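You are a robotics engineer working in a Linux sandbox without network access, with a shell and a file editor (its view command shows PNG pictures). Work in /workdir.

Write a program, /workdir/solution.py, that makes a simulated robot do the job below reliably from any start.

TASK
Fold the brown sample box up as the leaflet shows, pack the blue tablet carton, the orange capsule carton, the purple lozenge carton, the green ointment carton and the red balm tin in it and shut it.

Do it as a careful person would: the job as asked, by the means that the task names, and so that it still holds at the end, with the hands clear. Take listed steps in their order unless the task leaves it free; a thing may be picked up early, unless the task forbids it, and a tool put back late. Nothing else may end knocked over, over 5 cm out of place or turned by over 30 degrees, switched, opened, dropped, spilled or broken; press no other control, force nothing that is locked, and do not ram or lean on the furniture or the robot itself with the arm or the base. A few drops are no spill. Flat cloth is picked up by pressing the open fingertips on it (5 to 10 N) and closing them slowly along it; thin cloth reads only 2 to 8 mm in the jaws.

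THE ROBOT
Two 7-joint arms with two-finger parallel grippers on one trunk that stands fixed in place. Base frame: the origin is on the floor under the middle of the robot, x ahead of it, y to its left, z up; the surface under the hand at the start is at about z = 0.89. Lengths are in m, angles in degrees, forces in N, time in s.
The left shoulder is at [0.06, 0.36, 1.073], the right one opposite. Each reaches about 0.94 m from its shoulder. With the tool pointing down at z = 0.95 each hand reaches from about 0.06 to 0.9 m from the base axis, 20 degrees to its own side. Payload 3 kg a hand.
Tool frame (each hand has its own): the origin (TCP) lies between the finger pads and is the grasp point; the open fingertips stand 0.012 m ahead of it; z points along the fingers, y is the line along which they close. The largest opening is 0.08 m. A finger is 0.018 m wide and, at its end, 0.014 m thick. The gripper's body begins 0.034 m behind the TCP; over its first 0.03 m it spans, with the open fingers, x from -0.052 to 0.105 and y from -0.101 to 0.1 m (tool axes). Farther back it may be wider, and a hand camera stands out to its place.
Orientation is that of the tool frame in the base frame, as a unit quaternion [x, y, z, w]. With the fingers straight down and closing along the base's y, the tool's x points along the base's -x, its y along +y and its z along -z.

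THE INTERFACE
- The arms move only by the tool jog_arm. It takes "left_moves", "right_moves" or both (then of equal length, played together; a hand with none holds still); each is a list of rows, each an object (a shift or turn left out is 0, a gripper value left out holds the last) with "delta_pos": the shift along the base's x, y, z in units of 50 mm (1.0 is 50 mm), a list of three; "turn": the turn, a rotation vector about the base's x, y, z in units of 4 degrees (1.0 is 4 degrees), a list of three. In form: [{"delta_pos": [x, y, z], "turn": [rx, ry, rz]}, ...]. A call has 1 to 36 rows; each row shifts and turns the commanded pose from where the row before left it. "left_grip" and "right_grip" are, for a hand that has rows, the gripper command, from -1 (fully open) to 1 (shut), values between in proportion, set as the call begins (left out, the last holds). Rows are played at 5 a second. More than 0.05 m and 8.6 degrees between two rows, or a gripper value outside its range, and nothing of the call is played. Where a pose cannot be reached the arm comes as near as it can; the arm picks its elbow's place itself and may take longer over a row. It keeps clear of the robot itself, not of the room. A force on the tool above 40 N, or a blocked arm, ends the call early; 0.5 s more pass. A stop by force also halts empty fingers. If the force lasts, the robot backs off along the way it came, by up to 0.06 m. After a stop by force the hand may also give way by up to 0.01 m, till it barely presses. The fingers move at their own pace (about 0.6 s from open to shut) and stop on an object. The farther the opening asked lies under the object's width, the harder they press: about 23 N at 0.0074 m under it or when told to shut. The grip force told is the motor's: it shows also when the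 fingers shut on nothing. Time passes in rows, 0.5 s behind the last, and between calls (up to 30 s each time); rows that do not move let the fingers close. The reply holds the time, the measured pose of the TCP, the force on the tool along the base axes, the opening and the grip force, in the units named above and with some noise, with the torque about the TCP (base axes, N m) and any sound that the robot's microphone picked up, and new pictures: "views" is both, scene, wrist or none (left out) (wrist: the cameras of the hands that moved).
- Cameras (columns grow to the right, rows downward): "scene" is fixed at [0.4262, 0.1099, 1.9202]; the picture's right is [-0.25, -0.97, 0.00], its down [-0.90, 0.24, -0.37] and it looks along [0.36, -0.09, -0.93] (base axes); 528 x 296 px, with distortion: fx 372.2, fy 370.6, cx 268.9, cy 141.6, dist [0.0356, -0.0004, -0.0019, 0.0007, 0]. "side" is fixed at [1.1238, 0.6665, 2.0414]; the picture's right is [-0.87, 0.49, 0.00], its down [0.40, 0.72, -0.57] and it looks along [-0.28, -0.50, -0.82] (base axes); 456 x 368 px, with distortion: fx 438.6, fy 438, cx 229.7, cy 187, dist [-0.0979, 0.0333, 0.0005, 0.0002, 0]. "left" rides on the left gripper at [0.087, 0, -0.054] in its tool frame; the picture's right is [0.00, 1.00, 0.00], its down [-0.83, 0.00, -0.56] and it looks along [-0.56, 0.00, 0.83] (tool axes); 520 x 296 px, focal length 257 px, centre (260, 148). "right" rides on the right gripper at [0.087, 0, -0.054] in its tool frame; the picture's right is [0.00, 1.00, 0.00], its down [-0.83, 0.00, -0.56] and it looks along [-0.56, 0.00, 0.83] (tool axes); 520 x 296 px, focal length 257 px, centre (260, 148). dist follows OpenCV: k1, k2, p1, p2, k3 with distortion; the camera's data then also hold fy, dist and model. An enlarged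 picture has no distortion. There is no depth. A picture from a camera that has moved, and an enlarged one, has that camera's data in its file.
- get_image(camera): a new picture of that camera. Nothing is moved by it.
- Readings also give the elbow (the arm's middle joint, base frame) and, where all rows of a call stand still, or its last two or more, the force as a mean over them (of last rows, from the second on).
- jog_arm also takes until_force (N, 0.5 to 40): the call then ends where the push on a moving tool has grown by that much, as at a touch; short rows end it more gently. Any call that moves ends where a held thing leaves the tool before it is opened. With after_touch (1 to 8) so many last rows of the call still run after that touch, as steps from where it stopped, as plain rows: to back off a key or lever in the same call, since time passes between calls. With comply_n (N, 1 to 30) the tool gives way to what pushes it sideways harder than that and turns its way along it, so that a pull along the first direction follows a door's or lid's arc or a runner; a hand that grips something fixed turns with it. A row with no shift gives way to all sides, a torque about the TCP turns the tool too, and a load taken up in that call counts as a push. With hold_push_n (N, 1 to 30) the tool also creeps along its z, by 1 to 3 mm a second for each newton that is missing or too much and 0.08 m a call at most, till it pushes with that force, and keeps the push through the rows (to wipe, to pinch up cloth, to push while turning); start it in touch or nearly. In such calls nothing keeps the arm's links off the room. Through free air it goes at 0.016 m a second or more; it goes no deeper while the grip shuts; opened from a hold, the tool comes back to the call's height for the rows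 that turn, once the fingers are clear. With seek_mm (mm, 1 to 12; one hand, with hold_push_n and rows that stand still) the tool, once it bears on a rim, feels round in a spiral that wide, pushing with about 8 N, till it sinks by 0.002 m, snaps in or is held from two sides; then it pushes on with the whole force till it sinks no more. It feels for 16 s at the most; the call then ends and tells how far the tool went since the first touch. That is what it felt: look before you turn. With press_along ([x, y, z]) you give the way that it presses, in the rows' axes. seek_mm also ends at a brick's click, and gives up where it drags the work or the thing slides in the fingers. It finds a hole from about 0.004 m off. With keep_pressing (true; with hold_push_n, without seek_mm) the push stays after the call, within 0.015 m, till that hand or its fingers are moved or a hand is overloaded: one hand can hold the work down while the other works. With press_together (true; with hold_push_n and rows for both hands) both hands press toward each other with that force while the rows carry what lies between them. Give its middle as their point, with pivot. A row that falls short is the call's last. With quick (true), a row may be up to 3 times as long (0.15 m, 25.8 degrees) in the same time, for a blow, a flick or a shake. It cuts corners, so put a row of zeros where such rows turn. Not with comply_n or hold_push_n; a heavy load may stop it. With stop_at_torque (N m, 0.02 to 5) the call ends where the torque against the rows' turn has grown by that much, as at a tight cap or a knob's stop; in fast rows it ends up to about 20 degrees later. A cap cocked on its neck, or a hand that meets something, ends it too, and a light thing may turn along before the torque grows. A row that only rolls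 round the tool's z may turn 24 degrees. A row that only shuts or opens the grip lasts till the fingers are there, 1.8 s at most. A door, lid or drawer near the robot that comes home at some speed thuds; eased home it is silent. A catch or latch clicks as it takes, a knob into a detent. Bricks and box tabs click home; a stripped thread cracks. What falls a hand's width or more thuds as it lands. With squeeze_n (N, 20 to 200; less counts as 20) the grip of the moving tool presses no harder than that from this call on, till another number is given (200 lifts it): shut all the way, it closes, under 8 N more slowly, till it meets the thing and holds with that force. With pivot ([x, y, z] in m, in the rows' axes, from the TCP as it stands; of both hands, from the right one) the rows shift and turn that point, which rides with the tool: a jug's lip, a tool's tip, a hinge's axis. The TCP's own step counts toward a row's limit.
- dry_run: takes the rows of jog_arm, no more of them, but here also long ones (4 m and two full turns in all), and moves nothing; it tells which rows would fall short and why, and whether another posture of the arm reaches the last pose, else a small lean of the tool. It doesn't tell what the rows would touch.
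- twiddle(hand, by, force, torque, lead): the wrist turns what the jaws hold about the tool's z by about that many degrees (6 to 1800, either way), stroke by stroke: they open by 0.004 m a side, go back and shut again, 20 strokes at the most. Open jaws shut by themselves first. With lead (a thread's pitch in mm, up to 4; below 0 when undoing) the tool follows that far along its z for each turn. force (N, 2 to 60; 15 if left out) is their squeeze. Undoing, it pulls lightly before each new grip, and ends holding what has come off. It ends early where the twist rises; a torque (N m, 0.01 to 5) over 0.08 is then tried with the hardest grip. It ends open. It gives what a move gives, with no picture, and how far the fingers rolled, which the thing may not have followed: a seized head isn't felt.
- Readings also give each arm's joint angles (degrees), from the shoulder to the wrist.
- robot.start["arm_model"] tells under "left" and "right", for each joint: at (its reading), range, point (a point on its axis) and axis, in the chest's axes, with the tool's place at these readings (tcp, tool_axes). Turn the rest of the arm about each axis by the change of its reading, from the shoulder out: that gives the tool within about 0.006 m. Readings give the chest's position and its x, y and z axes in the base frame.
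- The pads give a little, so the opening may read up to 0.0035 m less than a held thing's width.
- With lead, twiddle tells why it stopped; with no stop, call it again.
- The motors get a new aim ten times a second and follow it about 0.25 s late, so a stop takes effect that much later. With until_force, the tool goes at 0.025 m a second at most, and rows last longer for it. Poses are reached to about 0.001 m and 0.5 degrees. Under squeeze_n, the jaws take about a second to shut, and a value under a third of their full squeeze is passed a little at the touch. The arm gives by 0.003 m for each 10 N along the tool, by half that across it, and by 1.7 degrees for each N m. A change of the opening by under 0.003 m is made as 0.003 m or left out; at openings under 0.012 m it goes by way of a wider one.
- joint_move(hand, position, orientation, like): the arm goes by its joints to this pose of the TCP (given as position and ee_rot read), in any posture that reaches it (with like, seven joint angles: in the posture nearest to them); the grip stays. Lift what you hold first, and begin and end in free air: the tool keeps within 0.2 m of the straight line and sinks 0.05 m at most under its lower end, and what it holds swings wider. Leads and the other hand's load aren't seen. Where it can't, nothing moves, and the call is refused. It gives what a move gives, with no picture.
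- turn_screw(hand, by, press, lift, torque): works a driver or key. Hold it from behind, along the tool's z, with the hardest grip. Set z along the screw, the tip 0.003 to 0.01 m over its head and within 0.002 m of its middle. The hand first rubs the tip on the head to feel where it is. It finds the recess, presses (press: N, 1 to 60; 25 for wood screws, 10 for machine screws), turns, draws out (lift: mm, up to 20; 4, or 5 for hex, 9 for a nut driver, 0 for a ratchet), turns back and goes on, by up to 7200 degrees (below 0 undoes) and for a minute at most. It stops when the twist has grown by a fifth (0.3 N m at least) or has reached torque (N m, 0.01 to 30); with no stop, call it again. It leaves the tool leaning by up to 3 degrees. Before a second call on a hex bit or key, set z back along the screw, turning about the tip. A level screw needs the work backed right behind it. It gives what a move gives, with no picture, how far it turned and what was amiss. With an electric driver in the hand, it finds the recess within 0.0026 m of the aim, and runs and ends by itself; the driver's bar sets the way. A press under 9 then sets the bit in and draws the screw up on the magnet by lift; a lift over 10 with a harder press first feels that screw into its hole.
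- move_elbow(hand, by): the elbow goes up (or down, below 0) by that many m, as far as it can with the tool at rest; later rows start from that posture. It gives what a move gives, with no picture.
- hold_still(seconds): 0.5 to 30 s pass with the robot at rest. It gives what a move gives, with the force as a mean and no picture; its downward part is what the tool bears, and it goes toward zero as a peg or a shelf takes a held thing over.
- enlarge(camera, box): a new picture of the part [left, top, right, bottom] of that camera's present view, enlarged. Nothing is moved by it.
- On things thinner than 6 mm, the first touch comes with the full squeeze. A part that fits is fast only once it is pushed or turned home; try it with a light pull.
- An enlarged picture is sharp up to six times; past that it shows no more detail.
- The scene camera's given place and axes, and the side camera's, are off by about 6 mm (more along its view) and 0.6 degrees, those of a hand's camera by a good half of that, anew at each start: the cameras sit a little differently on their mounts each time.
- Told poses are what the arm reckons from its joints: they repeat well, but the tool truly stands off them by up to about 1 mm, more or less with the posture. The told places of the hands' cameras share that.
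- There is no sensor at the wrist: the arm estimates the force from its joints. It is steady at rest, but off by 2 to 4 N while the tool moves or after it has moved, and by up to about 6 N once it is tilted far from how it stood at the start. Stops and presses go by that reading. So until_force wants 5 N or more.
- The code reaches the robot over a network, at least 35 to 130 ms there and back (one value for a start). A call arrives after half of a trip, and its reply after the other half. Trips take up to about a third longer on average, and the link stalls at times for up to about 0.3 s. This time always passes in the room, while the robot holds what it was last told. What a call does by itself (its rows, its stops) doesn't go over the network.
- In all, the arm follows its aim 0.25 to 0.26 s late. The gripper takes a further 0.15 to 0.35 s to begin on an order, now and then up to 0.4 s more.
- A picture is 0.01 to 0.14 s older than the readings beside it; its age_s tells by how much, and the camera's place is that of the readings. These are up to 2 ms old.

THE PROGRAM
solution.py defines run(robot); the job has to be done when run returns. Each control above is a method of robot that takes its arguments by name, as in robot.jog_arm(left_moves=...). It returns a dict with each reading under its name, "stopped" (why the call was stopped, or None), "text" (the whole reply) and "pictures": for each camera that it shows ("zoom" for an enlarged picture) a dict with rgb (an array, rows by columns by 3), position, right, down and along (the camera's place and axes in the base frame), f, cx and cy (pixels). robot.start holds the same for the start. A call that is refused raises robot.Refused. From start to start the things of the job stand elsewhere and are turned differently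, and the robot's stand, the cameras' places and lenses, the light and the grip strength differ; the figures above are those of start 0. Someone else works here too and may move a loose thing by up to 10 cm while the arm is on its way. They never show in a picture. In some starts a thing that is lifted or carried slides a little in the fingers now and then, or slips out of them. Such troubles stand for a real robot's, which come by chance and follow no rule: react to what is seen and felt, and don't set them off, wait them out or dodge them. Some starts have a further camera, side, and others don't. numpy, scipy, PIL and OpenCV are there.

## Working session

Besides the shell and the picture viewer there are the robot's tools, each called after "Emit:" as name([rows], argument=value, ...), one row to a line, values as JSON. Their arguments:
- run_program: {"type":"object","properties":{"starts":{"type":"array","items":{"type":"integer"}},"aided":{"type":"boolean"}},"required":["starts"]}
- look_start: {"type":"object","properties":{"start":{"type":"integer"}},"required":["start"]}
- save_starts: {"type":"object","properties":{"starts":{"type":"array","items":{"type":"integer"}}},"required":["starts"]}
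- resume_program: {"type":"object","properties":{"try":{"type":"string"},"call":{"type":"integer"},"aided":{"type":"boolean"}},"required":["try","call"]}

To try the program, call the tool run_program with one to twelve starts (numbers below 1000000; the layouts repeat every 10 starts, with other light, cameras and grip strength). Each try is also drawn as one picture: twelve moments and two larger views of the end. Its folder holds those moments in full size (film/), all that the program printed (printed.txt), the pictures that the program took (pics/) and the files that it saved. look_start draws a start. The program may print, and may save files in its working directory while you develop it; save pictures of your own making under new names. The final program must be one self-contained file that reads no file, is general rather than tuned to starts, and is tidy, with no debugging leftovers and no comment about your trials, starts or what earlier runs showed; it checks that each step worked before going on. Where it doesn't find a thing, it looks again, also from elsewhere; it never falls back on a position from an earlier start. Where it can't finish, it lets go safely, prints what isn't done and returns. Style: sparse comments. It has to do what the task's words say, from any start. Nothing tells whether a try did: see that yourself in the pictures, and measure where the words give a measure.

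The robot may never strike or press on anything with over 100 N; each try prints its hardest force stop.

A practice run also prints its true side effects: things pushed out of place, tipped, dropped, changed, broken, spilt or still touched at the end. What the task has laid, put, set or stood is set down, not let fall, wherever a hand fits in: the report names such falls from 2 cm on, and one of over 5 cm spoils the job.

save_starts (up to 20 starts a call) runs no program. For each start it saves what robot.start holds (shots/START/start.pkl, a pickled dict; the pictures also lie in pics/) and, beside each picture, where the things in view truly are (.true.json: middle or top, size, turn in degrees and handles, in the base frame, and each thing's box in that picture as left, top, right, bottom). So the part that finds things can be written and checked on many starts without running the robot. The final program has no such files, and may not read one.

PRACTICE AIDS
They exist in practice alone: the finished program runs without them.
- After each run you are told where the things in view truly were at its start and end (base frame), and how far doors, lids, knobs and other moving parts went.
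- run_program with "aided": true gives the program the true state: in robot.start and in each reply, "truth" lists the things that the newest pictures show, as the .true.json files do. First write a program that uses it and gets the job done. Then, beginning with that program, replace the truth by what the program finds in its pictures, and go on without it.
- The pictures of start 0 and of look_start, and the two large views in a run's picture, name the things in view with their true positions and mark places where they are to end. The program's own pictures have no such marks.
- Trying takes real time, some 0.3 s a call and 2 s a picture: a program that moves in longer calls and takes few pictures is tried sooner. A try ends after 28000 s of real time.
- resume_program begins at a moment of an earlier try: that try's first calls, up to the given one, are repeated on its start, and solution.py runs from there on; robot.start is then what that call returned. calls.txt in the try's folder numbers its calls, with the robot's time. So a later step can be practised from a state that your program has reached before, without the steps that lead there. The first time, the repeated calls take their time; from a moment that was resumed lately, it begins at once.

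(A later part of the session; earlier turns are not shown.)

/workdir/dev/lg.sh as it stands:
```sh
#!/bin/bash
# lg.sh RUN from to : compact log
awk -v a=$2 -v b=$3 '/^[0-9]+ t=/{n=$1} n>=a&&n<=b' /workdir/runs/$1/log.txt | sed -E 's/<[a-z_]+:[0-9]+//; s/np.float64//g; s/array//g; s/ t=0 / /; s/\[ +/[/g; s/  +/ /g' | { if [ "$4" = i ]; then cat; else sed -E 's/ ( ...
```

```bash
cd /workdir; for s in 40 41 42 44; do echo == $s; grep -h "LOOK\|settle\|CAL" runs/051_start$s/log.txt | sed -E 's/np.float64//g; s/array//g; s/\[ +/[/g; s/  +/ /g' | awk '/settle/{s=s" "$2; next}{print s, $0; s=""}' | cut -c1-190; done; grep -h overhang runs/051*/log.txt | sort | uniq -c | awk '{print $3,$4,$5}' | sort -t= -k4 -n | head -30
```

```text
== 40
 0.16 0.53 0.20 0.53 0.51 0.54 0.21 0.51 0.62 0.62 0.59 0.58 0.50 0.50 0.42 0.42 CAL [(([1.084, 1.004, 0.912]), ([-0.52, 2.09, -0.25, -0.12, 0.47, 0.27])), (([1.076, 1.004, 0.919]), ([5.66, 
 LOOK [0.6934 -0.0345] 11.8 true at (([0.5, -0.6]), (0.2)) 
 1.00 LOOK [0.6933 -0.0347] 11.8 true at (([0.7, -0.5]), (0.2)) 
 1.00 LOOK [0.6933 -0.0336] 12.3 true at (([0.6, -0.6]), (0.7)) ns=84
 0.96 LOOK [0.6182 0.0395] -0.4 true at (([0.8, -0.5]), (0.4)) ns=83
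 0.94 LOOK [0.616 0.039] -0.1 true at (([2., -1.]), (0.1)) ns=84 fs=82
 0.91 LOOK [0.6152 0.0389] 0.3 true at (([0.8, -0.9]), (-0.3)) ns=83 nbe=85 fs=83 fbe=87
 0.93 LOOK [0.6143 0.0394] 0.1 true at (([0.7, -1.4]), (-0.1)) ns=84 nfe=85 nbe=84 fs=83 ffe=85 fbe=87
 0.89 LOOK [0.614 0.0399] 0.0 true at (([1. , -1.9]), (-0.0)) front=85 top=90 inner=90 ns=88 nfe=85 nbe=85 fs=89 ffe=86 fbe=88
 0.90 LOOK [0.6259 -0.0781] -0.4 true at (([0.1, -0.9]), (0.4)) front=87 top=90 inner=90 ns=88 nfe=86 nbe=86 fs=90 ffe=86 fbe=88
 0.89 LOOK [0.6083 -0.0857] -4.3 true at (([0.8, -2.2]), (0.3)) front=83 top=90 inner=90 flap=45 ns=88 nfe=86 nbe=85 fs=89 ffe=86 fbe=89
 0.97 LOOK [0.6081 -0.0873] -4.3 true at (([0. , -1.7]), (0.3)) front=86 top=90 inner=90 flap=44 ns=87 nw=93 nfe=86 nbe=86 fs=90 ffe=87 fbe=89
 0.96 LOOK [0.6084 -0.0873] -3.7 true at (([0.7, -1.7]), (0.7)) front=81 top=90 inner=90 flap=44 ns=87 nw=93 nfe=85 nbe=86 fs=89 fw=90 ffe=87 fbe=89
 0.86 LOOK [0.6185 0.0428] -0.4 true at (([1.5, -1.8]), (0.4)) front=84 top=90 inner=90 back=38 lid=10 flap=44 ns=89 nw=90 nfe=86 nbe=87 fs=89 fw=89 ffe=84 fbe=90
 0.89 LOOK [0.6188 0.0431] -0.4 true at (([1.2, -2.1]), (0.4)) front=84 top=90 inner=90 back=38 lid=10 flap=44 ns=89 nw=91 nfe=86 nbe=87 fs=89 fw=89 ffe=84 fbe=90
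 0.87 LOOK [0.6186 0.0429] -0.5 true at (([1.4, -1.9]), (0.5)) front=85 top=90 inner=90 back=38 lid=11 flap=44 ns=90 nw=91 nfe=86 nbe=87 fs=89 fw=89 ffe=86 fbe=90
 0.86 LOOK [0.6188 0.0429] -0.5 true at (([1.2, -1.9]), (0.5)) front=85 top=90 inner=90 back=38 lid=11 flap=44 ns=90 nw=91 nfe=86 nbe=87 fs=89 fw=89 ffe=84 fbe=91
 0.86 LOOK [0.619 0.0428] -0.4 true at (([1. , -1.8]), (0.4)) front=85 top=90 inner=90 back=37 lid=11 flap=45 ns=90 nw=90 nfe=86 nbe=87 fs=89 fw=89 ffe=85 fbe=91
 0.87 LOOK [0.6188 0.0433] -0.4 true at (([1.2, -2.3]), (0.4)) front=85 top=90 inner=90 back=38 lid=10 flap=44 ns=90 nw=90 nfe=86 nbe=87 fs=89 fw=89 ffe=84 fbe=91
== 41
 0.44 0.78 LOOK [0.6717 0.0139] 13.7 true at (([-4.2, -1.9]), (-0.7)) 
 CAL [(([1.06 , 0.994, 0.947]), ([-0.09, -0.94, 4.15, -0.08, 0.12, 0.15])), (([1.04 , 0.982, 0.977]), ([-3.56, -0.15, -0.87, -0.1 , -0.35, 0.4 ]))]
 LOOK [0.668 0.0128] 13.0 true at (([-0.4, -1.7]), (0.0)) 
 0.88 LOOK [0.6679 0.0126] 13.0 true at (([-0.2, -1.6]), (0.0)) 
 0.92 LOOK [0.6688 0.0137] 13.5 true at (([-0.2, -1.7]), (-0.5)) ns=83
 0.92 LOOK [0.6195 0.0396] 0.1 true at (([0.5, -0.6]), (-0.1)) ns=81
 0.90 LOOK [0.616 0.0387] 1.1 true at (([1. , -0.7]), (-0.1)) ns=81 fs=81
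 0.92 LOOK [0.6145 0.0389] 1.1 true at (([0.5, -0.9]), (-0.1)) ns=82 nbe=85 fs=82 fbe=86
 0.92 LOOK [0.6145 0.0393] 1.0 true at (([0.4, -1.3]), (0.0)) ns=82 nfe=85 nbe=85 fs=83 ffe=85 fbe=86
 0.81 0.87 LOOK [0.614 0.0406] 1.1 true at (([1. , -1.6]), (-0.1)) front=87 top=90 inner=90 ns=87 nfe=84 nbe=85 fs=89 ffe=87 fbe=85
 0.92 LOOK [0.6254 -0.0787] -0.4 true at (([0.6, -1.3]), (0.4)) front=88 top=90 inner=90 ns=88 nfe=85 nbe=86 fs=90 ffe=87 fbe=86
 0.91 LOOK [0.6213 -0.0797] -1.2 true at (([0.7, -1.3]), (0.2)) front=88 top=90 inner=90 flap=54 ns=88 nfe=86 nbe=87 fs=90 ffe=87 fbe=86
 0.99 LOOK [0.6201 -0.0805] -1.3 true at (([-0.1, -1.5]), (0.3)) front=88 top=90 inner=90 flap=54 ns=87 nw=91 nfe=84 nbe=88 fs=89 ffe=87 fbe=87
 0.99 LOOK [0.6213 -0.0806] -0.5 true at (([-0.3, -1.4]), (-0.5)) front=87 top=90 inner=90 flap=54 ns=87 nw=91 nfe=84 nbe=89 fs=90 fw=91 ffe=87 fbe=87
 0.90 LOOK [0.6186 0.0404] -0.4 true at (([1.4, -2.4]), (0.4)) front=86 top=90 inner=90 back=40 lid=8 flap=54 ns=89 nw=90 nfe=83 nbe=89 fs=88 fw=92 ffe=87 fbe=87
 0.92 LOOK [0.6189 0.0407] -0.3 true at (([1.1, -2.7]), (0.3)) front=86 top=90 inner=90 back=42 lid=5 flap=54 ns=89 nw=91 nfe=84 nbe=89 fs=89 fw=91 ffe=87 fbe=87
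 0.92 LOOK [0.6187 0.0405] -0.3 true at (([1.3, -2.5]), (0.3)) front=86 top=90 inner=90 back=42 lid=5 flap=54 ns=89 nw=90 nfe=84 nbe=90 fs=89 fw=92 ffe=87 fbe=87
 0.93 LOOK [0.6192 0.0407] -0.2 true at (([0.8, -2.7]), (0.2)) front=86 top=90 inner=90 back=42 lid=5 flap=54 ns=88 nw=90 nfe=85 nbe=90 fs=89 fw=92 ffe=87 fbe=87
 0.95 LOOK [0.6193 0.0407] -0.2 true at (([0.7, -1.7]), (0.2)) front=85 top=90 inner=90 back=43 lid=4 flap=54 ns=88 nw=90 nfe=85 nbe=90 fs=89 fw=92 ffe=87 fbe=87
 0.91 LOOK [0.6192 0.0407] -0.2 true at (([0.8, -1.7]), (0.2)) front=85 top=90 inner=90 back=42 lid=5 flap=54 ns=88 nw=90 nfe=85 nbe=90 fs=89 fw=92 ffe=87 fbe=87
 0.92 LOOK [0.6186 0.041 ] -0.4 true at (([1.4, -2. ]), (0.4)) front=85 top=90 inner=90 back=42 lid=5 flap=54 ns=89 nw=91 nfe=85 nbe=90 fs=89 fw=91 ffe=87 fbe=87
 0.91 LOOK [0.6188 0.0403] -0.3 true at (([1.2, -1.3]), (0.3)) front=86 top=90 inner=90 back=41 lid=7 flap=54 ns=88 nw=90 nfe=85 nbe=90 fs=89 fw=91 ffe=87 fbe=87
== 42
 0.58 0.69 0.67 0.68 0.76 0.75 LOOK [0.6862 -0.016 ] 11.1 true at (([2. , -4.4]), (0.9)) 
 CAL [(([1.033, 0.991, 0.977]), ([-1.62, -2.59, -1.35, 0.24, 0.17, -0.34])), (([1.002, 1. , 1. ]), ([6.24, 0.18, 2.9 , 0.18, -0.07, 0. ]))]
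 LOOK [0.6896 -0.0214] 11.8 true at (([-0.3, 1.5]), (0.2)) 
 1.00 LOOK [0.6894 -0.0215] 11.8 true at (([-0. , 1.5]), (0.2)) 
 1.00 LOOK [0.6898 -0.0205] 12.4 true at (([0.5, 1.4]), (-0.4)) ns=84
 0.99 LOOK [0.6203 0.0397] 0.2 true at (([0.7, 1.3]), (-0.2)) ns=83
 0.99 LOOK [0.6173 0.0398] 0.9 true at (([0.7, 1.1]), (0.1)) ns=83 fs=82
 0.97 LOOK [0.6171 0.0397] 1.1 true at (([1. , 1.3]), (-0.1)) ns=84 nbe=86 fs=82 fbe=86
 0.98 LOOK [0.6174 0.0394] 1.1 true at (([0.6, 1.6]), (-0.1)) ns=83 nfe=85 nbe=86 fs=83 ffe=85 fbe=86
 0.97 LOOK [0.6182 0.0398] 1.0 true at (([-0.2, 1.2]), (-0.0)) front=85 top=90 inner=90 ns=89 nfe=86 nbe=87 fs=89 ffe=86 fbe=86
 0.96 LOOK [0.6238 -0.0806] 0.6 true at (([0.2, 0.6]), (-0.6)) front=87 top=90 inner=90 ns=90 nfe=86 nbe=87 fs=89 ffe=86 fbe=87
 0.97 LOOK [0.6236 -0.0805] 0.6 true at (([0.4, 0.5]), (-0.6)) front=87 top=90 inner=90 flap=-2 ns=90 nfe=86 nbe=89 fs=89 ffe=86 fbe=87
 0.97 LOOK [0.6237 -0.0805] 0.5 true at (([0.3, 0.5]), (-0.5)) front=86 top=90 inner=90 flap=7 ns=90 nfe=87 nbe=91 fs=89 ffe=86 fbe=88
== 44
 0.84 0.86 LOOK [0.7127 -0.028 ] 10.7 true at (([1.5, 0.8]), (0.3)) 
 CAL [(([1.06 , 0.981, 0.958]), ([-2.99, -0.9 , 1.55, -0.4 , 0.05, 0.05])), (([1.078, 0.976, 0.947]), ([4.1 , 0.88, 5.51, 0.04, -0.31, 0.31]))]
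 LOOK [0.7151 -0.0265] 10.6 true at (([-1.2, -0.3]), (0.4)) 
 1.00 LOOK [0.7151 -0.0264] 10.7 true at (([-1.1, -0.4]), (0.3)) 
 1.00 LOOK [0.7153 -0.0254] 11.2 true at (([-1.4, -0.3]), (-0.2)) ns=83
 0.94 LOOK [0.6205 0.0397] 0.1 true at (([-1.5, 0.3]), (-0.1)) ns=81
 0.92 LOOK [0.6164 0.0397] 1.3 true at (([-0.4, 0.3]), (-0.3)) ns=81 fs=82
 0.94 LOOK [0.6177 0.0399] 1.0 true at (([-0.7, 0.1]), (0.0)) ns=81 nbe=84 fs=82 fbe=85
 0.93 LOOK [0.6187 0.0407] 1.3 true at (([-0.6, 0.3]), (-0.3)) ns=82 nfe=85 nbe=84 fs=83 ffe=85 fbe=83
 0.89 LOOK [0.6203 0.0413] 1.5 true at (([-1.4, -0.3]), (-0.5)) front=89 top=90 inner=90 ns=87 nfe=85 nbe=84 fs=90 ffe=86 fbe=83
 0.91 LOOK [0.6241 -0.0787] -0.1 true at (([-1.1, -0.3]), (0.1)) front=87 top=90 inner=90 ns=88 nfe=86 nbe=85 fs=89 ffe=86 fbe=83
 0.92 LOOK [0.6241 -0.0784] -0.1 true at (([-1.1, -0.6]), (0.1)) front=86 top=90 inner=90 flap=11 ns=88 nfe=86 nbe=87 fs=90 ffe=86 fbe=83
 0.94 LOOK [0.6011 -0.0872] -5.0 true at (([0.1, -1.8]), (0.0)) front=87 top=90 inner=90 flap=46 ns=90 nfe=87 nbe=87 fs=89 ffe=86 fbe=83
 0.91 LOOK [0.6266 -0.0789] -0.2 true at (([-1.6, -0.1]), (0.2)) front=88 top=90 inner=90 flap=45 ns=89 nfe=87 nbe=88 fs=90 ffe=87 fbe=83
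 1.00 LOOK [0.6251 -0.0799] -0.4 true at (([-1.1, -0.1]), (0.4)) front=87 top=90 inner=90 flap=44 ns=88 nw=93 nfe=87 nbe=90 fs=90 ffe=87 fbe=83
 0.99 LOOK [0.6265 -0.0804] 0.4 true at (([-1.5, -0.6]), (-0.4)) front=86 top=90 inner=90 flap=43 ns=88 nw=92 nfe=87 nbe=91 fs=89 fw=91 ffe=86 fbe=82
 0.92 LOOK [0.6191 0.0411] -0.3 true at (([-0.1, -1.1]), (0.3)) front=85 top=90 inner=90 back=40 lid=8 flap=43 ns=90 nw=92 nfe=87 nbe=91 fs=89 fw=91 ffe=86 fbe=82
 0.91 LOOK [0.6189 0.0408] -0.3 true at (([0.1, -0.8]), (0.3)) front=85 top=90 inner=90 back=40 lid=8 flap=43 ns=91 nw=92 nfe=86 nbe=91 fs=88 fw=91 ffe=86 fbe=83
 0.90 LOOK [0.6193 0.0408] -0.2 true at (([-0.3, -0.8]), (0.2)) front=85 top=90 inner=90 back=40 lid=8 flap=43 ns=90 nw=92 nfe=85 nbe=90 fs=88 fw=91 ffe=86 fbe=83
 0.91 LOOK [0.6189 0.0408] -0.3 true at (([0.1, -0.8]), (0.3)) front=85 top=90 inner=90 back=40 lid=8 flap=43 ns=90 nw=91 nfe=86 nbe=90 fs=88 fw=91 ffe=86 fbe=83
 0.89 LOOK [0.6188 0.0412] -0.3 true at (([0.2, -1.2]), (0.3)) front=85 top=90 inner=90 back=40 lid=8 flap=43 ns=91 nw=91 nfe=86 nbe=90 fs=88 fw=91 ffe=86 fbe=83
 0.91 LOOK [0.6192 0.041 ] -0.2 true at (([-0.2, -1. ]), (0.2)) front=85 top=90 inner=90 back=41 lid=7 flap=44 ns=90 nw=92 nfe=86 nbe=90 fs=89 fw=91 ffe=86 fbe=84
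 0.89 LOOK [0.6191 0.041 ] -0.2 true at (([-0.1, -1. ]), (0.2)) front=86 top=90 inner=90 back=40 lid=7 flap=44 ns=90 nw=91 nfe=85 nbe=90 fs=89 fw=91 ffe=86 fbe=84
 0.91 LOOK [0.6194 0.0364] -0.7 true at (([0.6, -1.4]), (-0.3)) front=85 top=90 inner=90 back=39 lid=7 flap=44 ns=90 nw=91 nfe=86 nbe=90 fs=88 fw=91 ffe=85 fbe=84
n=42 beyond=0.00 on=0.64
n=50 beyond=0.00 on=0.72
n=112 beyond=0.00 on=0.74
n=56 beyond=0.00 on=0.75
n=57 beyond=0.00 on=0.75
n=59 beyond=0.00 on=0.78
n=45 beyond=0.00 on=0.82
n=51 beyond=0.00 on=0.84
n=54 beyond=0.00 on=0.85
n=109 beyond=0.00 on=1.00
n=116 beyond=0.00 on=1.00
n=118 beyond=0.00 on=1.00
n=119 beyond=0.00 on=1.00
n=128 beyond=0.00 on=1.00
n=129 beyond=0.00 on=1.00
n=130 beyond=0.00 on=1.00
n=131 beyond=0.00 on=1.00
n=134 beyond=0.00 on=1.00
n=135 beyond=0.00 on=1.00
n=136 beyond=0.00 on=1.00
n=138 beyond=0.00 on=1.00
n=139 beyond=0.00 on=1.00
n=140 beyond=0.00 on=1.00
n=141 beyond=0.00 on=1.00
n=143 beyond=0.00 on=1.00
n=144 beyond=0.00 on=1.00
n=146 beyond=0.00 on=1.00
n=147 beyond=0.00 on=1.00
n=149 beyond=0.00 on=1.00
n=152 beyond=0.00 on=1.00
```

```bash
cd /workdir; dev/lg.sh 051_start40 318 411 i 250 | grep -v "overhang\|settle"
```

```text
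318 t=722 push_lid_up:968 | R [-44.7 -71. 24.4] F[1 0 1] o9.2 g40
319 t=726 push_lid_up:969 | R [-37.3 54.8 24.2] F[0 -2 2] o9.2 g41
320 t=727 release:720 | R [-45.4 -70.2 24.1] F[0 -1 0] o30.2 g0
321 t=728 release:721 | R [-45.4 -70.9 84.2] F[1 0 -1] o30.2 g0
322 t=733 look:582 | L [0.5 311.2 223.6] F[1 1 -1] o80.1 g0 | R [1.1 -188.1 223. ] F[-2 2 -1] o80.1 g0
323 look:582 PIC left nfe=90 ffe=90 front=89 top=89 inner=90 lid=9 flap=45 nw=92 fw=90 BOX [0. 1.] 0 blu[33 -378 13]-91 ora[108 -380 13]-91 pur[120 480 9]-180 gre[109 390 10]180 red[183 -382 13]-91
324 look:582 PIC right nfe=90 ffe=90 front=89 top=89 inner=90 lid=9 flap=45 nw=92 fw=90 BOX [0. 1.] 0 blu[33 -378 13]-91 ora[108 -380 13]-91 pur[120 480 9]-180 gre[109 390 10]180 red[183 -382 13]-91
LOOK [0.6185 0.0428] -0.4 true at (([1.5, -1.8]), (0.4)) front=84 top=90 inner=90 back=38 lid=10 flap=44 ns=89 nw=90 nfe=86 nbe=87 fs=89 fw=89 ffe=84 fbe=90
325 t=742 hover:1061 | R [36.2 -377. 83.2] F[0 1 1] o58.0 g0
326 hover:1062 PIC right ffe=90 front=89 top=89 back=39 lid=9 flap=45 nw=92 fw=90 BOX [1.5 -1.8] 0 blu[37 -381 13]-91 ora[112 -382 13]-91 pur[118 478 9]-180 gre[108 388 10]180 red[187 -383 13]-91
 SIGHT blue True (([0.651, -0.337]), -92, 4.0) ('true at', ([0.6, 2.1]), 1) [0.07, 0.8, 0.59, 0.81, 0.03, 0.18, 0.21, 0.28]
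327 t=744 take:1073 | R [35.1 -380. 39.4] F[0 0 1] o58.0 g0
328 t=746 take:1074 | R [35.1 -379.8 13.7] F[0 0 2] o58.0 g0
329 t=748 take:1075 | R [35.1 -379.8 13.8] F[1 0 3] o40.6 g22
330 t=749 take:1077 | R [34.9 -380. 38.5] F[0 0 -2] o40.6 g22
331 t=755 carry:1084 | R [-36. 22. 68.5] F[0 0 0] o40.6 g22
332 confirm:613 PIC right ns=89 nfe=90 nbe=86 fbe=85 front=89 top=89 inner=90 back=39 nw=92 BOX [1.5 -1.8] 0 blu[-37 22 68]-91 ora[112 -382 13]-91 pur[118 478 9]-180 gre[108 388 10]180 red[187 -383 13]-91
333 t=758 put_in:1137 | R [-42.2 29.2 17.3] F[2 -1 0] o40.6 g22
334 t=760 set_down:1093 | R [-42. 29.4 13.2] F[0 -1 2] o40.6 g22
335 t=761 set_down:1094 | R [-42. 29.5 13.2] F[0 0 1] o46.8 g0
336 t=762 set_down:1096 | R [-42.2 28.8 40.8] F[1 0 -2] o46.8 g0
337 t=764 push:1157 | R [-2.7 28.8 37.4] F[-1 0 0] o0.0 g29
338 t=768 push:1158 | R [-25.2 28.4 9.3] F[0 0 0] o0.0 g29
339 t=769 push:1160 | R [-24.6 28.2 36.9] F[0 1 -1] o0.0 g29
340 t=771 stow:1170 | R [-25. 28.3 107.3] F[1 0 -1] o0.0 g29
341 t=778 look:582 | L [0.3 311.8 223.7] F[0 1 0] o80.1 g0 | R [-1.7 -188. 224.5] F[-1 1 -1] o79.8 g0
342 look:582 PIC left nfe=90 ffe=90 front=89 top=89 inner=90 lid=9 flap=45 nw=92 fw=90 BOX [1.5 -1.8] 0 blu[-64 29 12]-91 ora[112 -382 13]-91 pur[118 478 9]-180 gre[108 388 10]180 red[187 -383 13]-91
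343 look:582 PIC right nfe=90 ffe=90 front=89 top=89 inner=90 lid=9 flap=45 nw=92 fw=90 BOX [1.5 -1.8] 0 blu[-64 29 12]-91 ora[112 -382 13]-91 pur[118 478 9]-180 gre[108 388 10]180 red[187 -383 13]-91
LOOK [0.6188 0.0431] -0.4 true at (([1.2, -2.1]), (0.4)) front=84 top=90 inner=90 back=38 lid=10 flap=44 ns=89 nw=91 nfe=86 nbe=87 fs=89 fw=89 ffe=84 fbe=90
 SIGHT blue True (([0.555, 0.074]), -91, 3) ('true at', ([1.6, 0.1]), 0) [0.63, 0.72, 0.66, 0.75, 0.47, 0.66, 0.8, 0.89]
344 t=787 hover:1061 | R [111.3 -379.9 84.6] F[1 -1 1] o57.7 g0
345 hover:1062 PIC right ffe=90 top=89 back=39 lid=9 flap=45 nw=92 fw=90 BOX [1.2 -2.1] 0 blu[-64 28 12]-91 ora[112 -382 13]-91 pur[118 478 9]-180 gre[107 388 10]180 red[187 -384 13]-91
 SIGHT orange True (([0.726, -0.339]), -92, 4.0) ('true at', ([0.9, 1.6]), 1) [-0.02, 0.84, 0.68, 0.92, 0.09, 0.18, 0.13, 0.28]
346 t=789 take:1073 | R [110.7 -381.2 38.9] F[0 0 0] o57.7 g0
347 t=791 take:1074 | R [110.7 -381.6 13. ] F[-1 0 1] o57.7 g0
348 t=793 take:1075 | R [110.4 -381.6 13.3] F[0 0 1] o40.6 g21
349 t=794 take:1077 | R [109.8 -381.3 38.5] F[0 0 -2] o40.6 g21
350 t=798 carry:1084 | R [69.7 -159.5 68.6] F[0 0 0] o25.5 g0
 ! stopped in row 15 (right hand): the held thing left the tool; the commanded pose is now the measured one
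##### Trying again: stopped in row 15 (right hand): the held thing left the tool; the commanded pose is now the measured one
351 t=799 back_off:648 | L [-0.2 311.5 225.7] F[0 1 0] o80.1 g0
352 t=802 back_off:650 | R [69.2 -159.7 153.5] F[1 0 -2] o0.0 g0
353 t=810 look:582 | L [0.1 311.7 223.7] F[1 2 0] o80.1 g0 | R [-1.8 -186.9 225. ] F[-1 0 -2] o79.5 g0
354 look:582 PIC left nfe=90 ffe=90 front=89 top=89 inner=90 lid=9 flap=45 nw=92 fw=90 BOX [1.2 -2.1] 0 blu[-64 28 12]-91 ora[75 -189 9]-91 pur[118 478 9]-180 gre[107 388 10]180 red[187 -384 13]-91
355 look:582 PIC right nfe=90 ffe=90 front=89 top=89 inner=90 lid=9 flap=45 nw=92 fw=90 BOX [1.2 -2.1] 0 blu[-64 28 12]-91 ora[75 -189 9]-91 pur[118 478 9]-180 gre[107 388 10]180 red[187 -384 13]-91
LOOK [0.6186 0.0429] -0.5 true at (([1.4, -1.9]), (0.5)) front=85 top=90 inner=90 back=38 lid=11 flap=44 ns=90 nw=91 nfe=86 nbe=87 fs=89 fw=89 ffe=86 fbe=90
 SIGHT orange False False False [0.5, 0.64, 0.63, 0.64]
356 t=818 hover:1061 | R [70. -159. 80.5] F[1 0 2] o57.4 g0
357 hover:1062 PIC right ns=89 fs=89 nfe=90 ffe=90 front=89 top=89 inner=90 lid=9 flap=45 BOX [1.4 -1.9] 1 blu[-64 29 12]-91 ora[75 -188 9]-91 pur[117 478 9]-180 gre[107 388 10]180 red[188 -383 13]-91
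 SIGHT orange True (([0.69 , -0.147]), -92, 2) ('true at', ([-0.9, 2.2]), 1) [0.01, 0.91, 0.76, 1.04, 0.49, 0.74, 0.6, 0.89]
358 t=820 hover:1061 | R [73.1 -189.2 80. ] F[-1 -1 0] o57.4 g0
359 hover:1062 PIC right fs=89 nfe=90 ffe=90 front=89 top=89 inner=90 lid=9 flap=45 BOX [1.4 -1.9] 1 blu[-64 29 12]-91 ora[75 -188 9]-91 pur[117 478 9]-180 gre[107 388 10]180 red[188 -383 13]-91
 SIGHT orange True (([0.69 , -0.149]), -92, 2) ('true at', ([-2.7, 2.4]), 1) [0.05, 0.93, 0.01, 0.87, 0.03, 0.85, 0.14, 0.92]
360 t=822 take:1073 | R [72.5 -191. 34.6] F[0 -1 0] o57.4 g0
361 t=824 take:1074 | R [72.3 -191.1 9.2] F[0 -1 2] o57.4 g0
362 t=826 take:1075 | R [72.4 -191.1 9.2] F[0 -1 2] o40.6 g21
363 t=827 take:1077 | R [72.3 -191.1 33.9] F[1 0 -2] o40.6 g22
364 t=831 carry:1084 | R [35.6 22.7 66.1] F[2 -1 1] o40.6 g21
365 confirm:613 PIC right fs=89 ffe=90 nbe=86 fbe=85 front=89 top=89 inner=90 back=39 fw=90 BOX [1.4 -1.9] 1 blu[-64 29 12]-91 ora[36 25 66]-91 pur[117 478 9]-180 gre[107 388 10]180 red[188 -383 13]-91
366 t=834 put_in:1137 | R [41.6 29.6 14.6] F[-1 -1 0] o40.6 g22
367 t=836 set_down:1093 | R [42. 29.8 12.4] F[1 -1 1] o40.6 g22
368 t=838 set_down:1094 | R [42. 29.8 12.4] F[0 -1 0] o46.8 g0
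369 t=839 set_down:1096 | R [41.8 29.2 39.7] F[1 0 0] o46.8 g0
370 t=841 push:1157 | R [1.8 29. 38. ] F[1 0 0] o0.0 g30
371 t=845 push:1158 | R [24.3 28.9 9.3] F[2 -1 -1] o0.0 g30
372 t=846 push:1160 | R [24.2 28.7 36.7] F[1 0 -2] o0.0 g31
373 t=847 stow:1170 | R [24.6 28.3 106.6] F[0 0 0] o0.0 g31
374 t=855 look:582 | L [-0.1 312.2 223.6] F[1 1 0] o80.1 g0 | R [0.7 -187.6 224.6] F[-1 1 -1] o80.1 g0
375 look:582 PIC left nfe=90 ffe=90 front=89 top=89 inner=90 lid=9 flap=45 nw=92 fw=90 BOX [1.4 -1.9] 1 blu[-64 29 12]-91 ora[63 33 12]-91 pur[117 478 9]-180 gre[107 388 10]180 red[188 -383 13]-91
376 look:582 PIC right nfe=90 ffe=90 front=89 top=89 inner=90 lid=9 flap=45 nw=92 fw=90 BOX [1.4 -1.9] 1 blu[-64 29 12]-91 ora[63 33 12]-91 pur[117 478 9]-180 gre[107 388 10]180 red[188 -383 13]-91
LOOK [0.6188 0.0429] -0.5 true at (([1.2, -1.9]), (0.5)) front=85 top=90 inner=90 back=38 lid=11 flap=44 ns=90 nw=91 nfe=86 nbe=87 fs=89 fw=89 ffe=84 fbe=91
 SIGHT orange True (([0.683, 0.075]), -92, 3) ('true at', ([0.1, -0.9]), 1) [0.29, 0.49, 0.22, 0.28, 0.59, 0.74, 0.69, 0.74]
 SIGHT purple False False False []
377 t=865 hover:1061 | L [80. 447. 214.7] F[0 1 0] o54.9 g0
378 t=868 hover:1061 | L [97.4 478. 75.1] F[0 1 0] o54.9 g0
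379 hover:1062 PIC left ns=89 fs=89 nfe=90 ffe=90 front=89 top=89 inner=90 flap=45 BOX [1.2 -1.9] 0 blu[-64 29 12]-91 ora[63 33 12]-91 pur[117 478 9]-180 gre[107 388 10]180 red[187 -383 13]-91
 SIGHT purple True (([0.74 , 0.522]), 0, 0) ('true at', ([-0.3, -2.2]), 0) [0.06, 0.89, 0.65, 0.94, 0.5, 0.79, 0.79, 1.07]
380 t=870 take:1073 | L [95.6 480. 29.6] F[0 0 0] o54.9 g0
381 t=872 take:1074 | L [95.6 479.7 5. ] F[0 -1 1] o54.9 g0
382 t=874 take:1075 | L [95.7 479.7 5. ] F[0 -1 0] o37.5 g24
383 t=875 take:1077 | L [95.4 479.6 29.1] F[0 1 -1] o37.5 g24
384 t=878 carry:1084 | L [170.3 299.2 63.5] F[-1 1 0] o37.5 g24
385 t=882 carry:1084 | L [170.2 68.8 63.5] F[-1 -1 0] o37.5 g24
386 t=884 carry:1084 | L [154.2 -5.6 63.4] F[0 0 -1] o37.5 g23
387 t=888 carry:1084 | L [7. -21.3 63.8] F[0 0 -1] o37.5 g24
388 confirm:613 PIC left ns=89 fs=89 nfe=90 ffe=90 fbe=85 front=89 top=89 inner=90 back=39 BOX [1.2 -1.9] 0 blu[-64 29 12]-91 ora[63 33 12]-91 pur[7 -1 68]-91 gre[107 388 10]180 red[187 -383 13]-91
389 t=892 put_in:1137 | L [20.8 -21.1 12.2] F[0 -1 0] o37.5 g23
390 t=893 set_down:1093 | L [20.4 -21.1 7.9] F[0 -1 1] o37.5 g23
391 t=895 set_down:1094 | L [20.4 -21.1 7.9] F[1 -1 1] o42.6 g0
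392 t=896 set_down:1096 | L [20.5 -21. 35.8] F[0 0 -1] o42.6 g0
393 t=898 push:1157 | L [20.3 -48.2 38.2] F[0 0 0] o0.0 g32
394 t=902 push:1158 | L [20.2 -15. 9.5] F[1 0 0] o0.0 g32
395 t=903 push:1160 | L [20. -14.8 37. ] F[-1 1 0] o0.0 g32
396 t=905 stow:1170 | L [19.7 -14.7 107.4] F[-1 1 -1] o0.0 g31
397 t=912 look:582 | L [-1.2 312.7 224.8] F[1 -1 0] o80.1 g0 | R [-0.1 -187.9 223.6] F[-1 0 0] o80.1 g0
398 look:582 PIC left nfe=90 ffe=90 front=89 top=89 inner=90 lid=9 flap=45 nw=92 fw=90 BOX [1.2 -1.9] 0 blu[-64 29 12]-91 ora[63 33 12]-91 pur[21 31 12]-91 gre[107 388 10]180 red[187 -383 13]-91
399 look:582 PIC right nfe=90 ffe=90 front=89 top=89 inner=90 lid=9 flap=45 nw=92 fw=90 BOX [1.2 -1.9] 0 blu[-64 29 12]-91 ora[63 33 12]-91 pur[21 31 12]-91 gre[107 388 10]180 red[187 -383 13]-91
LOOK [0.619 0.0428] -0.4 true at (([1. , -1.8]), (0.4)) front=85 top=90 inner=90 back=37 lid=11 flap=45 ns=90 nw=90 nfe=86 nbe=87 fs=89 fw=89 ffe=85 fbe=91
 SIGHT purple True (([0.656, 0.073]), 89, 3) ('true at', ([0.4, 15.6]), 0) [0.66, 0.53, 0.9, 0.86, 0.67, 0.49, 0.91, 0.85]
400 t=922 hover:1061 | L [34.9 10. 83.4] F[-1 1 0] o54.0 g0
401 hover:1062 PIC left fs=89 ffe=90 nbe=86 fbe=85 front=89 top=89 inner=90 back=39 fw=90 BOX [1. -1.8] 0 blu[-64 29 12]-91 ora[63 33 12]-91 pur[21 31 12]-91 gre[108 388 10]180 red[186 -384 13]-91
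 SIGHT purple True (([0.656, 0.074]), 90, 3) ('true at', ([-0.4, 16. ]), -1) [0.78, 0.8, 0.96, 0.96, 0.77, 0.8, 1.01, 1.01]
402 t=924 take:1073 | L [37.1 9.5 37. ] F[0 1 0] o54.0 g0
403 t=926 take:1074 | L [37.4 9. 22. ] F[-1 1 1] o54.0 g0
##### Trying again: the purple lozenge carton is not between the fingers
404 t=927 back_off:648 | L [37.4 9.3 23.4] F[-1 0 0] o64.1 g0
405 t=930 back_off:650 | L [36.8 9.6 108.7] F[-1 0 0] o64.1 g0
406 t=931 back_off:648 | R [-0.7 -187.8 225.4] F[-1 -1 -2] o80.1 g0
407 t=939 look:582 | L [1.2 312.1 223.4] F[0 1 0] o80.1 g0 | R [0.1 -187.6 223.7] F[-1 0 -1] o80.1 g0
408 look:582 PIC left nfe=90 ffe=90 front=89 top=89 inner=90 lid=9 flap=45 nw=92 fw=90 BOX [1. -1.8] 0 blu[-64 29 12]-90 ora[63 33 12]-91 pur[22 31 12]-91 gre[108 388 10]180 red[186 -384 13]-91
409 look:582 PIC right nfe=90 ffe=90 front=89 top=89 inner=90 lid=9 flap=45 nw=92 fw=90 BOX [1. -1.8] 0 blu[-64 29 12]-90 ora[63 33 12]-91 pur[22 31 12]-91 gre[108 388 10]180 red[186 -384 13]-91
LOOK [0.6188 0.0433] -0.4 true at (([1.2, -2.3]), (0.4)) front=85 top=90 inner=90 back=38 lid=10 flap=44 ns=90 nw=90 nfe=86 nbe=87 fs=89 fw=89 ffe=84 fbe=91
 SIGHT purple True (([0.655, 0.074]), 88, 3) ('true at', ([-0.4, 14.4]), 1) [0.62, 0.54, 0.88, 0.86, 0.64, 0.54, 0.89, 0.86]
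410 t=941 back_off:648 | L [0.9 311.8 225.8] F[0 2 0] o80.1 g0
411 t=943 back_off:648 | R [0.6 -188.4 226. ] F[-1 0 -3] o80.1 g0
##### Stopped: it did not work in 2 tries. Not done: packing, shutting the lid.
```

```bash
cd /workdir; dev/lg.sh 051_start41 310 406 i 250 | grep -v "overhang\|settle\|look:582\|^LOOK" | sed -E 's/ (n|f)(s|w|fe|be)=[0-9]+//g; s/ (front|top|inner|back|lid|flap)=[0-9]+//g' | awk '/hover|SIGHT|#####|take|!|PIC/'; echo; dev/lg.sh 051_start44 372 444 i 250 | grep -v "overhang\|settle\|^LOOK" | sed -E 's/ (n|f)(s|w|fe|be)=[0-9]+//g; s/ (front|top|inner|back|lid|flap)=[0-9]+//g'
```

```text
 SIGHT blue True (([0.555, 0.07 ]), -91, 3) ('true at', ([0.6, 0.6]), 0) [0.52, 0.61, 0.69, 0.77, 0.49, 0.58, 0.8, 0.87]
320 t=767 hover:1061 | R [166.1 -360.7 84.6] F[0 -1 1] o58.0 g0
321 hover:1062 PIC right BOX [1.1 -2.7] 0 blu[-63 28 12]-91 ora[165 -362 13]-88 pur[118 481 9]180 gre[119 390 10]180 red[240 -359 13]-88
 SIGHT orange True (([0.782, -0.321]), -88, 4.0) ('true at', ([1.1, 0.4]), 0) [-0.2, -0.2, -0.2, -0.2, -0.01, 0.02, -0.03, 0.36, -0.01, 0.87, 0.67, 0.95, 0.48, 0.74, 0.8, 1.07]
322 t=769 take:1073 | R [164.8 -360.8 38.8] F[-2 -2 1] o58.0 g0
323 t=771 take:1074 | R [164.8 -361. 23.9] F[1 0 2] o57.6 g0
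##### Trying again: the orange capsule carton is not between the fingers
 SIGHT orange False False False [0.18, 0.03, 0.05, 0.3]
330 t=793 hover:1061 | R [165.1 -360.7 84.8] F[-1 -2 0] o58.0 g0
331 hover:1062 PIC right BOX [1.3 -2.5] 0 blu[-63 28 12]-91 ora[114 -344 13]-92 pur[117 481 9]180 gre[119 390 10]180 red[240 -358 13]-88
 SIGHT orange True (([0.729, -0.303]), -93, 2) ('true at', ([1.1, 2. ]), 1) [-0.2, -0.2, -0.2, -0.2, 0.15, 0.87, 0.08, 0.83, -0.1, 0.17, -0.02, 0.37, -0.08, 0.04, 0.19, 0.39]
332 t=795 hover:1061 | R [112.1 -342.6 80.1] F[0 -1 1] o58.0 g0
333 hover:1062 PIC right BOX [1.3 -2.5] 0 blu[-63 28 12]-91 ora[114 -344 13]-92 pur[117 481 9]180 gre[119 390 10]180 red[240 -358 13]-88
 SIGHT orange True (([0.73 , -0.301]), -92, 2) ('true at', ([2.6, 1.5]), 0) [-0.2, -0.2, -0.2, -0.2, 0.11, 0.99, 0.62, 0.91, -0.02, 0.82, -0.02, 0.95]
334 t=798 take:1073 | R [113.3 -340.8 34.9] F[-1 -2 -1] o58.0 g0
335 t=800 take:1074 | R [113.3 -341. 8.9] F[0 -1 1] o58.0 g0
336 t=802 take:1075 | R [113.3 -341.1 9. ] F[0 -1 1] o40.8 g26
337 t=803 take:1077 | R [113.1 -341.1 34.4] F[-1 -1 0] o40.8 g25
339 confirm:613 PIC right BOX [1.3 -2.5] 0 blu[-63 28 12]-91 ora[37 20 71]-91 pur[117 481 9]180 gre[119 390 10]180 red[240 -358 13]-88
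 SIGHT orange True (([0.682, 0.069]), -91, 3) ('true at', ([0.7, 0.2]), 0) [0.21, 0.35, 0.53, 0.5, 0.58, 0.78, 0.69, 0.77]
 SIGHT purple False False False []
351 t=843 hover:1061 | L [80.2 449.3 214.5] F[1 -1 -1] o52.8 g0
352 t=846 hover:1061 | L [98.3 481.4 75.4] F[1 -2 1] o52.8 g0
353 hover:1062 PIC left BOX [0.8 -2.7] 0 blu[-63 28 12]-91 ora[63 27 12]-91 pur[118 481 9]180 gre[119 390 10]180 red[239 -359 13]-88
 SIGHT purple True (([0.74 , 0.521]), -1, 0) ('true at', ([-0.5, -0.2]), 1) [0.9, 0.08, 0.93, -0.02, 0.88, 0.0, 0.93, 0.1]
354 t=848 take:1073 | L [96.9 481. 30.2] F[1 -2 0] o52.8 g0
355 t=850 take:1074 | L [96.8 480.7 5. ] F[-1 -1 0] o52.8 g0
356 t=851 take:1075 | L [96.8 480.6 4.9] F[-1 -1 0] o37.6 g26
357 t=852 take:1077 | L [96.7 480.8 29.4] F[0 -3 0] o37.2 g25
362 confirm:613 PIC left BOX [0.8 -2.7] 0 blu[-63 28 12]-91 ora[63 27 12]-91 pur[6 1 68]-90 gre[119 390 10]180 red[239 -359 13]-88
 SIGHT purple True (([0.639, 0.074]), 90, 3) ('true at', ([-0.6, 0.3]), 0) [0.62, 0.55, 0.86, 0.87, 0.63, 0.55, 0.86, 0.87]
 SIGHT green False False False []
374 t=900 hover:1061 | L [72.6 373.4 215.4] F[2 -2 -1] o42.4 g0
375 t=903 hover:1061 | L [89.3 387.9 75.3] F[-1 -2 1] o42.4 g0
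376 hover:1062 PIC left BOX [0.7 -1.7] 0 blu[-63 28 12]-91 ora[63 28 12]-91 pur[20 32 12]-90 gre[119 390 10]180 red[239 -359 13]-88
 SIGHT green True (([0.741, 0.43 ]), 0, 0) ('true at', ([-0.6, -0.2]), 0) [1.1, 0.81, 1.1, 0.81, 1.1, 0.81, 1.1, 0.81]
377 t=905 take:1073 | L [89.9 390. 31.1] F[0 -2 1] o42.4 g0
378 t=907 take:1074 | L [90. 389.9 5.7] F[0 -3 1] o42.4 g0
379 t=908 take:1075 | L [90. 389.9 5.5] F[-1 -3 1] o26.4 g21
380 t=910 take:1077 | L [89.3 389.7 30. ] F[0 -2 -1] o26.0 g26
385 confirm:613 PIC left BOX [0.7 -1.7] 0 blu[-63 28 12]-91 ora[63 28 12]-91 pur[20 32 12]-90 gre[-20 6 69]-91 red[239 -359 13]-88
 SIGHT green True (([0.598, 0.048]), 89, 3) ('true at', ([-0.7, -0.3]), 1) [0.56, 0.81, 0.81, 0.96, 0.28, 0.57, 0.41, 0.58]
##### Trying again: the red balm tin is out of reach
##### Trying again: the red balm tin is out of reach
##### Stopped: it did not work in 2 tries. Not done: packing, shutting the lid.

372 t=866 set_down:1093 | L [19.4 -21.7 9.6] F[0 0 0] o37.3 g26
373 t=868 set_down:1094 | L [19.4 -21.7 9.6] F[0 0 0] o43.2 g0
374 t=869 set_down:1096 | L [19.1 -21.4 37.3] F[-1 -1 -2] o43.2 g0
375 t=870 push:1157 | L [19.7 -47.3 37.4] F[0 0 0] o0.0 g18
376 t=875 push:1158 | L [19.6 -14.7 8.7] F[0 1 -2] o0.0 g18
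377 t=876 push:1160 | L [19.7 -15.2 36.5] F[0 1 -2] o0.0 g18
378 t=878 stow:1170 | L [20. -14.7 106.7] F[0 0 -2] o0.0 g18
379 t=885 look:582 | L [0.1 312.9 222. ] F[-1 3 0] o79.9 g0 | R [-0.6 -187.8 223.6] F[2 0 -1] o79.9 g0
380 look:582 PIC left BOX [-0.3 -0.8] 0 blu[-64 30 12]-90 ora[62 28 12]-90 pur[21 32 12]-90 gre[121 390 10]180 red[146 -375 13]-86
381 look:582 PIC right BOX [-0.3 -0.8] 0 blu[-64 30 12]-90 ora[62 28 12]-90 pur[21 32 12]-90 gre[121 390 10]180 red[146 -375 13]-86
 SIGHT purple True (([0.656, 0.074]), 90, 3) ('true at', ([-0.7, 15.7]), 0) [0.64, 0.58, 0.9, 0.9, 0.66, 0.58, 0.86, 0.83]
382 t=894 hover:1061 | L [35.4 9.8 82.3] F[-1 1 -1] o54.0 g0
383 hover:1062 PIC left BOX [0.1 -0.8] 0 blu[-64 30 12]-90 ora[62 29 12]-90 pur[21 32 12]-90 gre[120 390 10]180 red[147 -375 13]-86
 SIGHT purple True (([0.655, 0.072]), 90, 3) ('true at', ([1.1, 15.2]), 0) [0.76, 0.78, 0.97, 0.97, 0.77, 0.78, 0.95, 0.95]
384 t=896 take:1073 | L [36.3 9.5 36.9] F[0 1 0] o54.0 g0
385 t=898 take:1074 | L [36.6 9.7 21.9] F[-2 1 1] o54.0 g0
##### Trying again: the purple lozenge carton is not between the fingers
386 t=900 back_off:648 | L [36.7 9.4 23.8] F[0 1 -2] o64.0 g0
387 t=902 back_off:650 | L [35.7 9.3 108.8] F[0 -1 0] o64.0 g0
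388 t=904 back_off:648 | R [0.4 -188.1 225.5] F[2 -1 -1] o79.9 g0
389 t=911 look:582 | L [-0.1 312.3 225. ] F[-1 4 -1] o79.9 g0 | R [0. -187.9 223.6] F[3 -2 -1] o79.9 g0
390 look:582 PIC left BOX [0.1 -0.8] 0 blu[-64 30 12]-90 ora[62 29 12]-90 pur[21 32 12]-90 gre[120 390 10]180 red[147 -375 13]-86
391 look:582 PIC right BOX [0.1 -0.8] 0 blu[-64 30 12]-90 ora[62 29 12]-90 pur[21 32 12]-90 gre[120 390 10]180 red[147 -375 13]-86
 SIGHT purple True (([0.641, 0.073]), 89, 3) ('true at', ([-0. , 0.7]), 1) [0.67, 0.57, 0.91, 0.92, 0.67, 0.59, 0.9, 0.92]
 SIGHT green False False False []
392 t=920 hover:1061 | L [73.2 376.4 216.2] F[-2 1 -1] o42.9 g0
393 t=923 hover:1061 | L [89.5 391.1 74.7] F[0 0 0] o42.9 g0
394 hover:1062 PIC left BOX [0.2 -1.2] 0 blu[-64 29 12]-90 ora[62 28 12]-90 pur[21 32 12]-90 gre[120 389 10]180 red[147 -375 13]-86
 SIGHT green True (([0.743, 0.43 ]), 0, 0) ('true at', ([-1.7, -0.3]), 0) [1.08, 0.81, 1.08, 0.81, 1.09, 0.81, 1.09, 0.81]
395 t=925 take:1073 | L [92.1 390.1 31.3] F[-1 0 1] o42.9 g0
396 t=927 take:1074 | L [92. 390.1 6.1] F[-1 0 -1] o42.9 g0
397 t=929 take:1075 | L [92. 390.1 6.1] F[-1 0 0] o25.9 g25
398 t=930 take:1077 | L [91.8 390.4 30.3] F[-1 0 -2] o25.9 g26
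399 t=933 carry:1084 | L [169.6 300.5 64.7] F[-1 2 -1] o25.9 g26
400 t=936 carry:1084 | L [170. 70.8 64.3] F[-1 0 -1] o25.9 g26
401 t=939 carry:1084 | L [152.2 -4.1 64.6] F[-1 1 -1] o25.9 g26
402 t=942 carry:1084 | L [-20.3 -20.9 64.1] F[0 -1 -2] o25.9 g26
403 confirm:613 PIC left BOX [0.2 -1.2] 0 blu[-64 29 12]-90 ora[62 28 12]-90 pur[21 32 12]-90 gre[-20 7 68]-91 red[147 -375 13]-86
404 t=945 put_in:1137 | L [-21.7 -20.3 12.6] F[0 1 -1] o25.9 g26
405 t=946 set_down:1093 | L [-21.6 -20.5 9.2] F[0 -1 1] o25.9 g26
406 t=948 set_down:1094 | L [-21.6 -20.5 9.2] F[0 -1 0] o32.1 g0
407 t=949 set_down:1096 | L [-21.6 -20.1 37.1] F[-1 1 -1] o32.1 g0
408 t=950 stow:1170 | L [-21.8 -20.4 107.4] F[0 0 -2] o32.1 g0
409 t=958 look:582 | L [1.4 310.3 221.9] F[0 4 -1] o79.9 g0 | R [0.1 -187.4 223.6] F[1 -1 0] o79.9 g0
410 look:582 PIC left BOX [0.2 -1.2] 0 blu[-64 29 12]-90 ora[62 28 12]-90 pur[21 32 12]-90 gre[-22 8 13]-91 red[147 -375 13]-86
411 look:582 PIC right BOX [0.2 -1.2] 0 blu[-64 29 12]-90 ora[62 28 12]-90 pur[21 32 12]-90 gre[-22 8 13]-91 red[147 -375 13]-86
412 t=960 straighten:160 | L [1.9 311. 221.5] F[-1 3 0] o79.9 g0 | R [-0.8 -187.1 223.5] F[1 -1 -1] o79.9 g0
 SIGHT green True (([0.599, 0.049]), 89, 3) ('true at', ([0.2, 1.7]), 0) [0.56, 0.75, 0.8, 0.96, 0.19, 0.57, 0.35, 0.46]
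413 t=968 hover:1061 | R [148.8 -376.7 82.9] F[-2 -1 0] o62.9 g0
414 hover:1062 PIC right BOX [-0.2 -1. ] 0 blu[-64 30 12]-90 ora[62 28 12]-90 pur[21 32 12]-90 gre[-22 8 13]-91 red[146 -376 13]-86
 SIGHT red True (([0.764, -0.335]), -90, 4.0) ('true at', ([-0. , -0.5]), 4) [1.02, 0.68]
415 t=970 take:1073 | R [146.2 -375.6 39.4] F[-1 0 -1] o62.9 g0
416 t=972 take:1074 | R [146.7 -375.6 13.7] F[-2 -1 1] o62.9 g0
417 t=973 take:1075 | R [146.1 -375.5 13.9] F[-1 0 0] o45.6 g26
418 t=974 take:1077 | R [145.8 -375.6 38.8] F[-2 0 -2] o45.6 g26
419 t=980 carry:1084 | R [37.1 -35.5 68.9] F[-2 -1 0] o45.6 g26
420 confirm:613 PIC right BOX [-0.2 -1. ] 0 blu[-64 30 12]-90 ora[62 28 12]-90 pur[21 32 12]-90 gre[-22 8 13]-91 red[37 -36 68]-86
421 t=983 put_in:1137 | R [37.3 -33.2 16.7] F[-2 -1 2] o45.6 g26
422 t=985 set_down:1093 | R [37.4 -33.3 13.1] F[-1 0 2] o45.6 g27
423 t=986 set_down:1094 | R [37.4 -33.3 13. ] F[-1 1 2] o51.6 g0
424 t=987 set_down:1096 | R [37.3 -33.2 40.8] F[0 0 1] o51.6 g0
425 t=988 stow:1170 | R [37.2 -33.6 111. ] F[-1 0 0] o51.6 g0
426 t=996 look:582 | L [0.2 311.7 223.8] F[-1 4 0] o79.9 g0 | R [0.2 -187.3 224.3] F[2 -1 -3] o79.7 g0
427 look:582 PIC left BOX [-0.2 -1. ] 0 blu[-64 30 12]-90 ora[62 28 12]-90 pur[21 32 12]-90 gre[-21 8 13]-91 red[38 -34 12]-86
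428 look:582 PIC right BOX [-0.2 -1. ] 0 blu[-64 30 12]-90 ora[62 28 12]-90 pur[21 32 12]-90 gre[-21 8 13]-91 red[38 -34 12]-86
 SIGHT red False False False [0.47]
429 t=1004 hover:1061 | R [37.3 -33. 82.3] F[-1 0 1] o62.6 g0
430 hover:1062 PIC right BOX [-0.1 -1. ] 0 blu[-64 30 12]-90 ora[62 28 12]-90 pur[21 32 12]-90 gre[-21 8 13]-91 red[38 -34 12]-86
 SIGHT red True (([0.658, 0.018]), -90, 3) ('true at', ([10.8, -0.6]), 4) [0.85]
431 t=1005 take:1073 | R [38.8 -22.9 36.9] F[0 0 0] o62.6 g0
432 t=1007 take:1074 | R [38.7 -23.1 11.1] F[-2 0 1] o62.6 g0
433 t=1009 take:1075 | R [38.8 -23.2 11.5] F[-2 0 0] o45.4 g26
434 t=1010 take:1077 | R [38.5 -23.3 36.3] F[-1 1 -1] o45.4 g26
435 t=1011 carry:1084 | R [37.6 -35.9 67.6] F[-1 0 1] o45.4 g26
436 confirm:613 PIC right BOX [-0.1 -1. ] 0 blu[-64 30 12]-90 ora[62 28 12]-90 pur[21 32 12]-90 gre[-21 8 13]-91 red[37 -46 68]-86
437 t=1014 put_in:1137 | R [37.6 -33.1 15.1] F[-2 -1 0] o0.0 g9
 ! stopped in row 12 (right hand): the held thing left the tool; the commanded pose is now the measured one
##### Trying again: stopped in row 12 (right hand): the held thing left the tool; the commanded pose is now the measured one
438 t=1016 back_off:648 | L [-0.2 311.9 225.7] F[0 3 -1] o79.9 g0
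439 t=1018 back_off:650 | R [37.4 -32.9 100.8] F[0 0 -1] o0.0 g18
440 t=1026 look:582 | L [-0.3 311.6 223.8] F[1 4 0] o79.9 g0 | R [1.1 -187.4 225.3] F[0 0 -2] o79.9 g0
441 look:582 PIC left BOX [0.9 -6. ] -1 blu[-63 26 12]-90 ora[63 23 12]-91 pur[22 27 12]-91 gre[-21 4 13]-91 red[58 -58 26]-11T90
442 look:582 PIC right BOX [0.9 -6. ] -1 blu[-63 26 12]-90 ora[63 23 12]-91 pur[22 27 12]-91 gre[-21 4 13]-91 red[58 -58 26]-11T90
 SIGHT red True (([0.684, 0.007]), -90, 3) ('true at', ([23.6, -7.2]), 79) [0.68, 0.73]
443 t=1028 back_off:648 | L [-3. 316.3 225.7] F[0 5 0] o79.9 g0
444 t=1029 back_off:648 | R [2.4 -182.6 227.5] F[2 0 -2] o79.9 g0
##### Stopped: it did not work in 2 tries. Not done: packing, shutting the lid.
```

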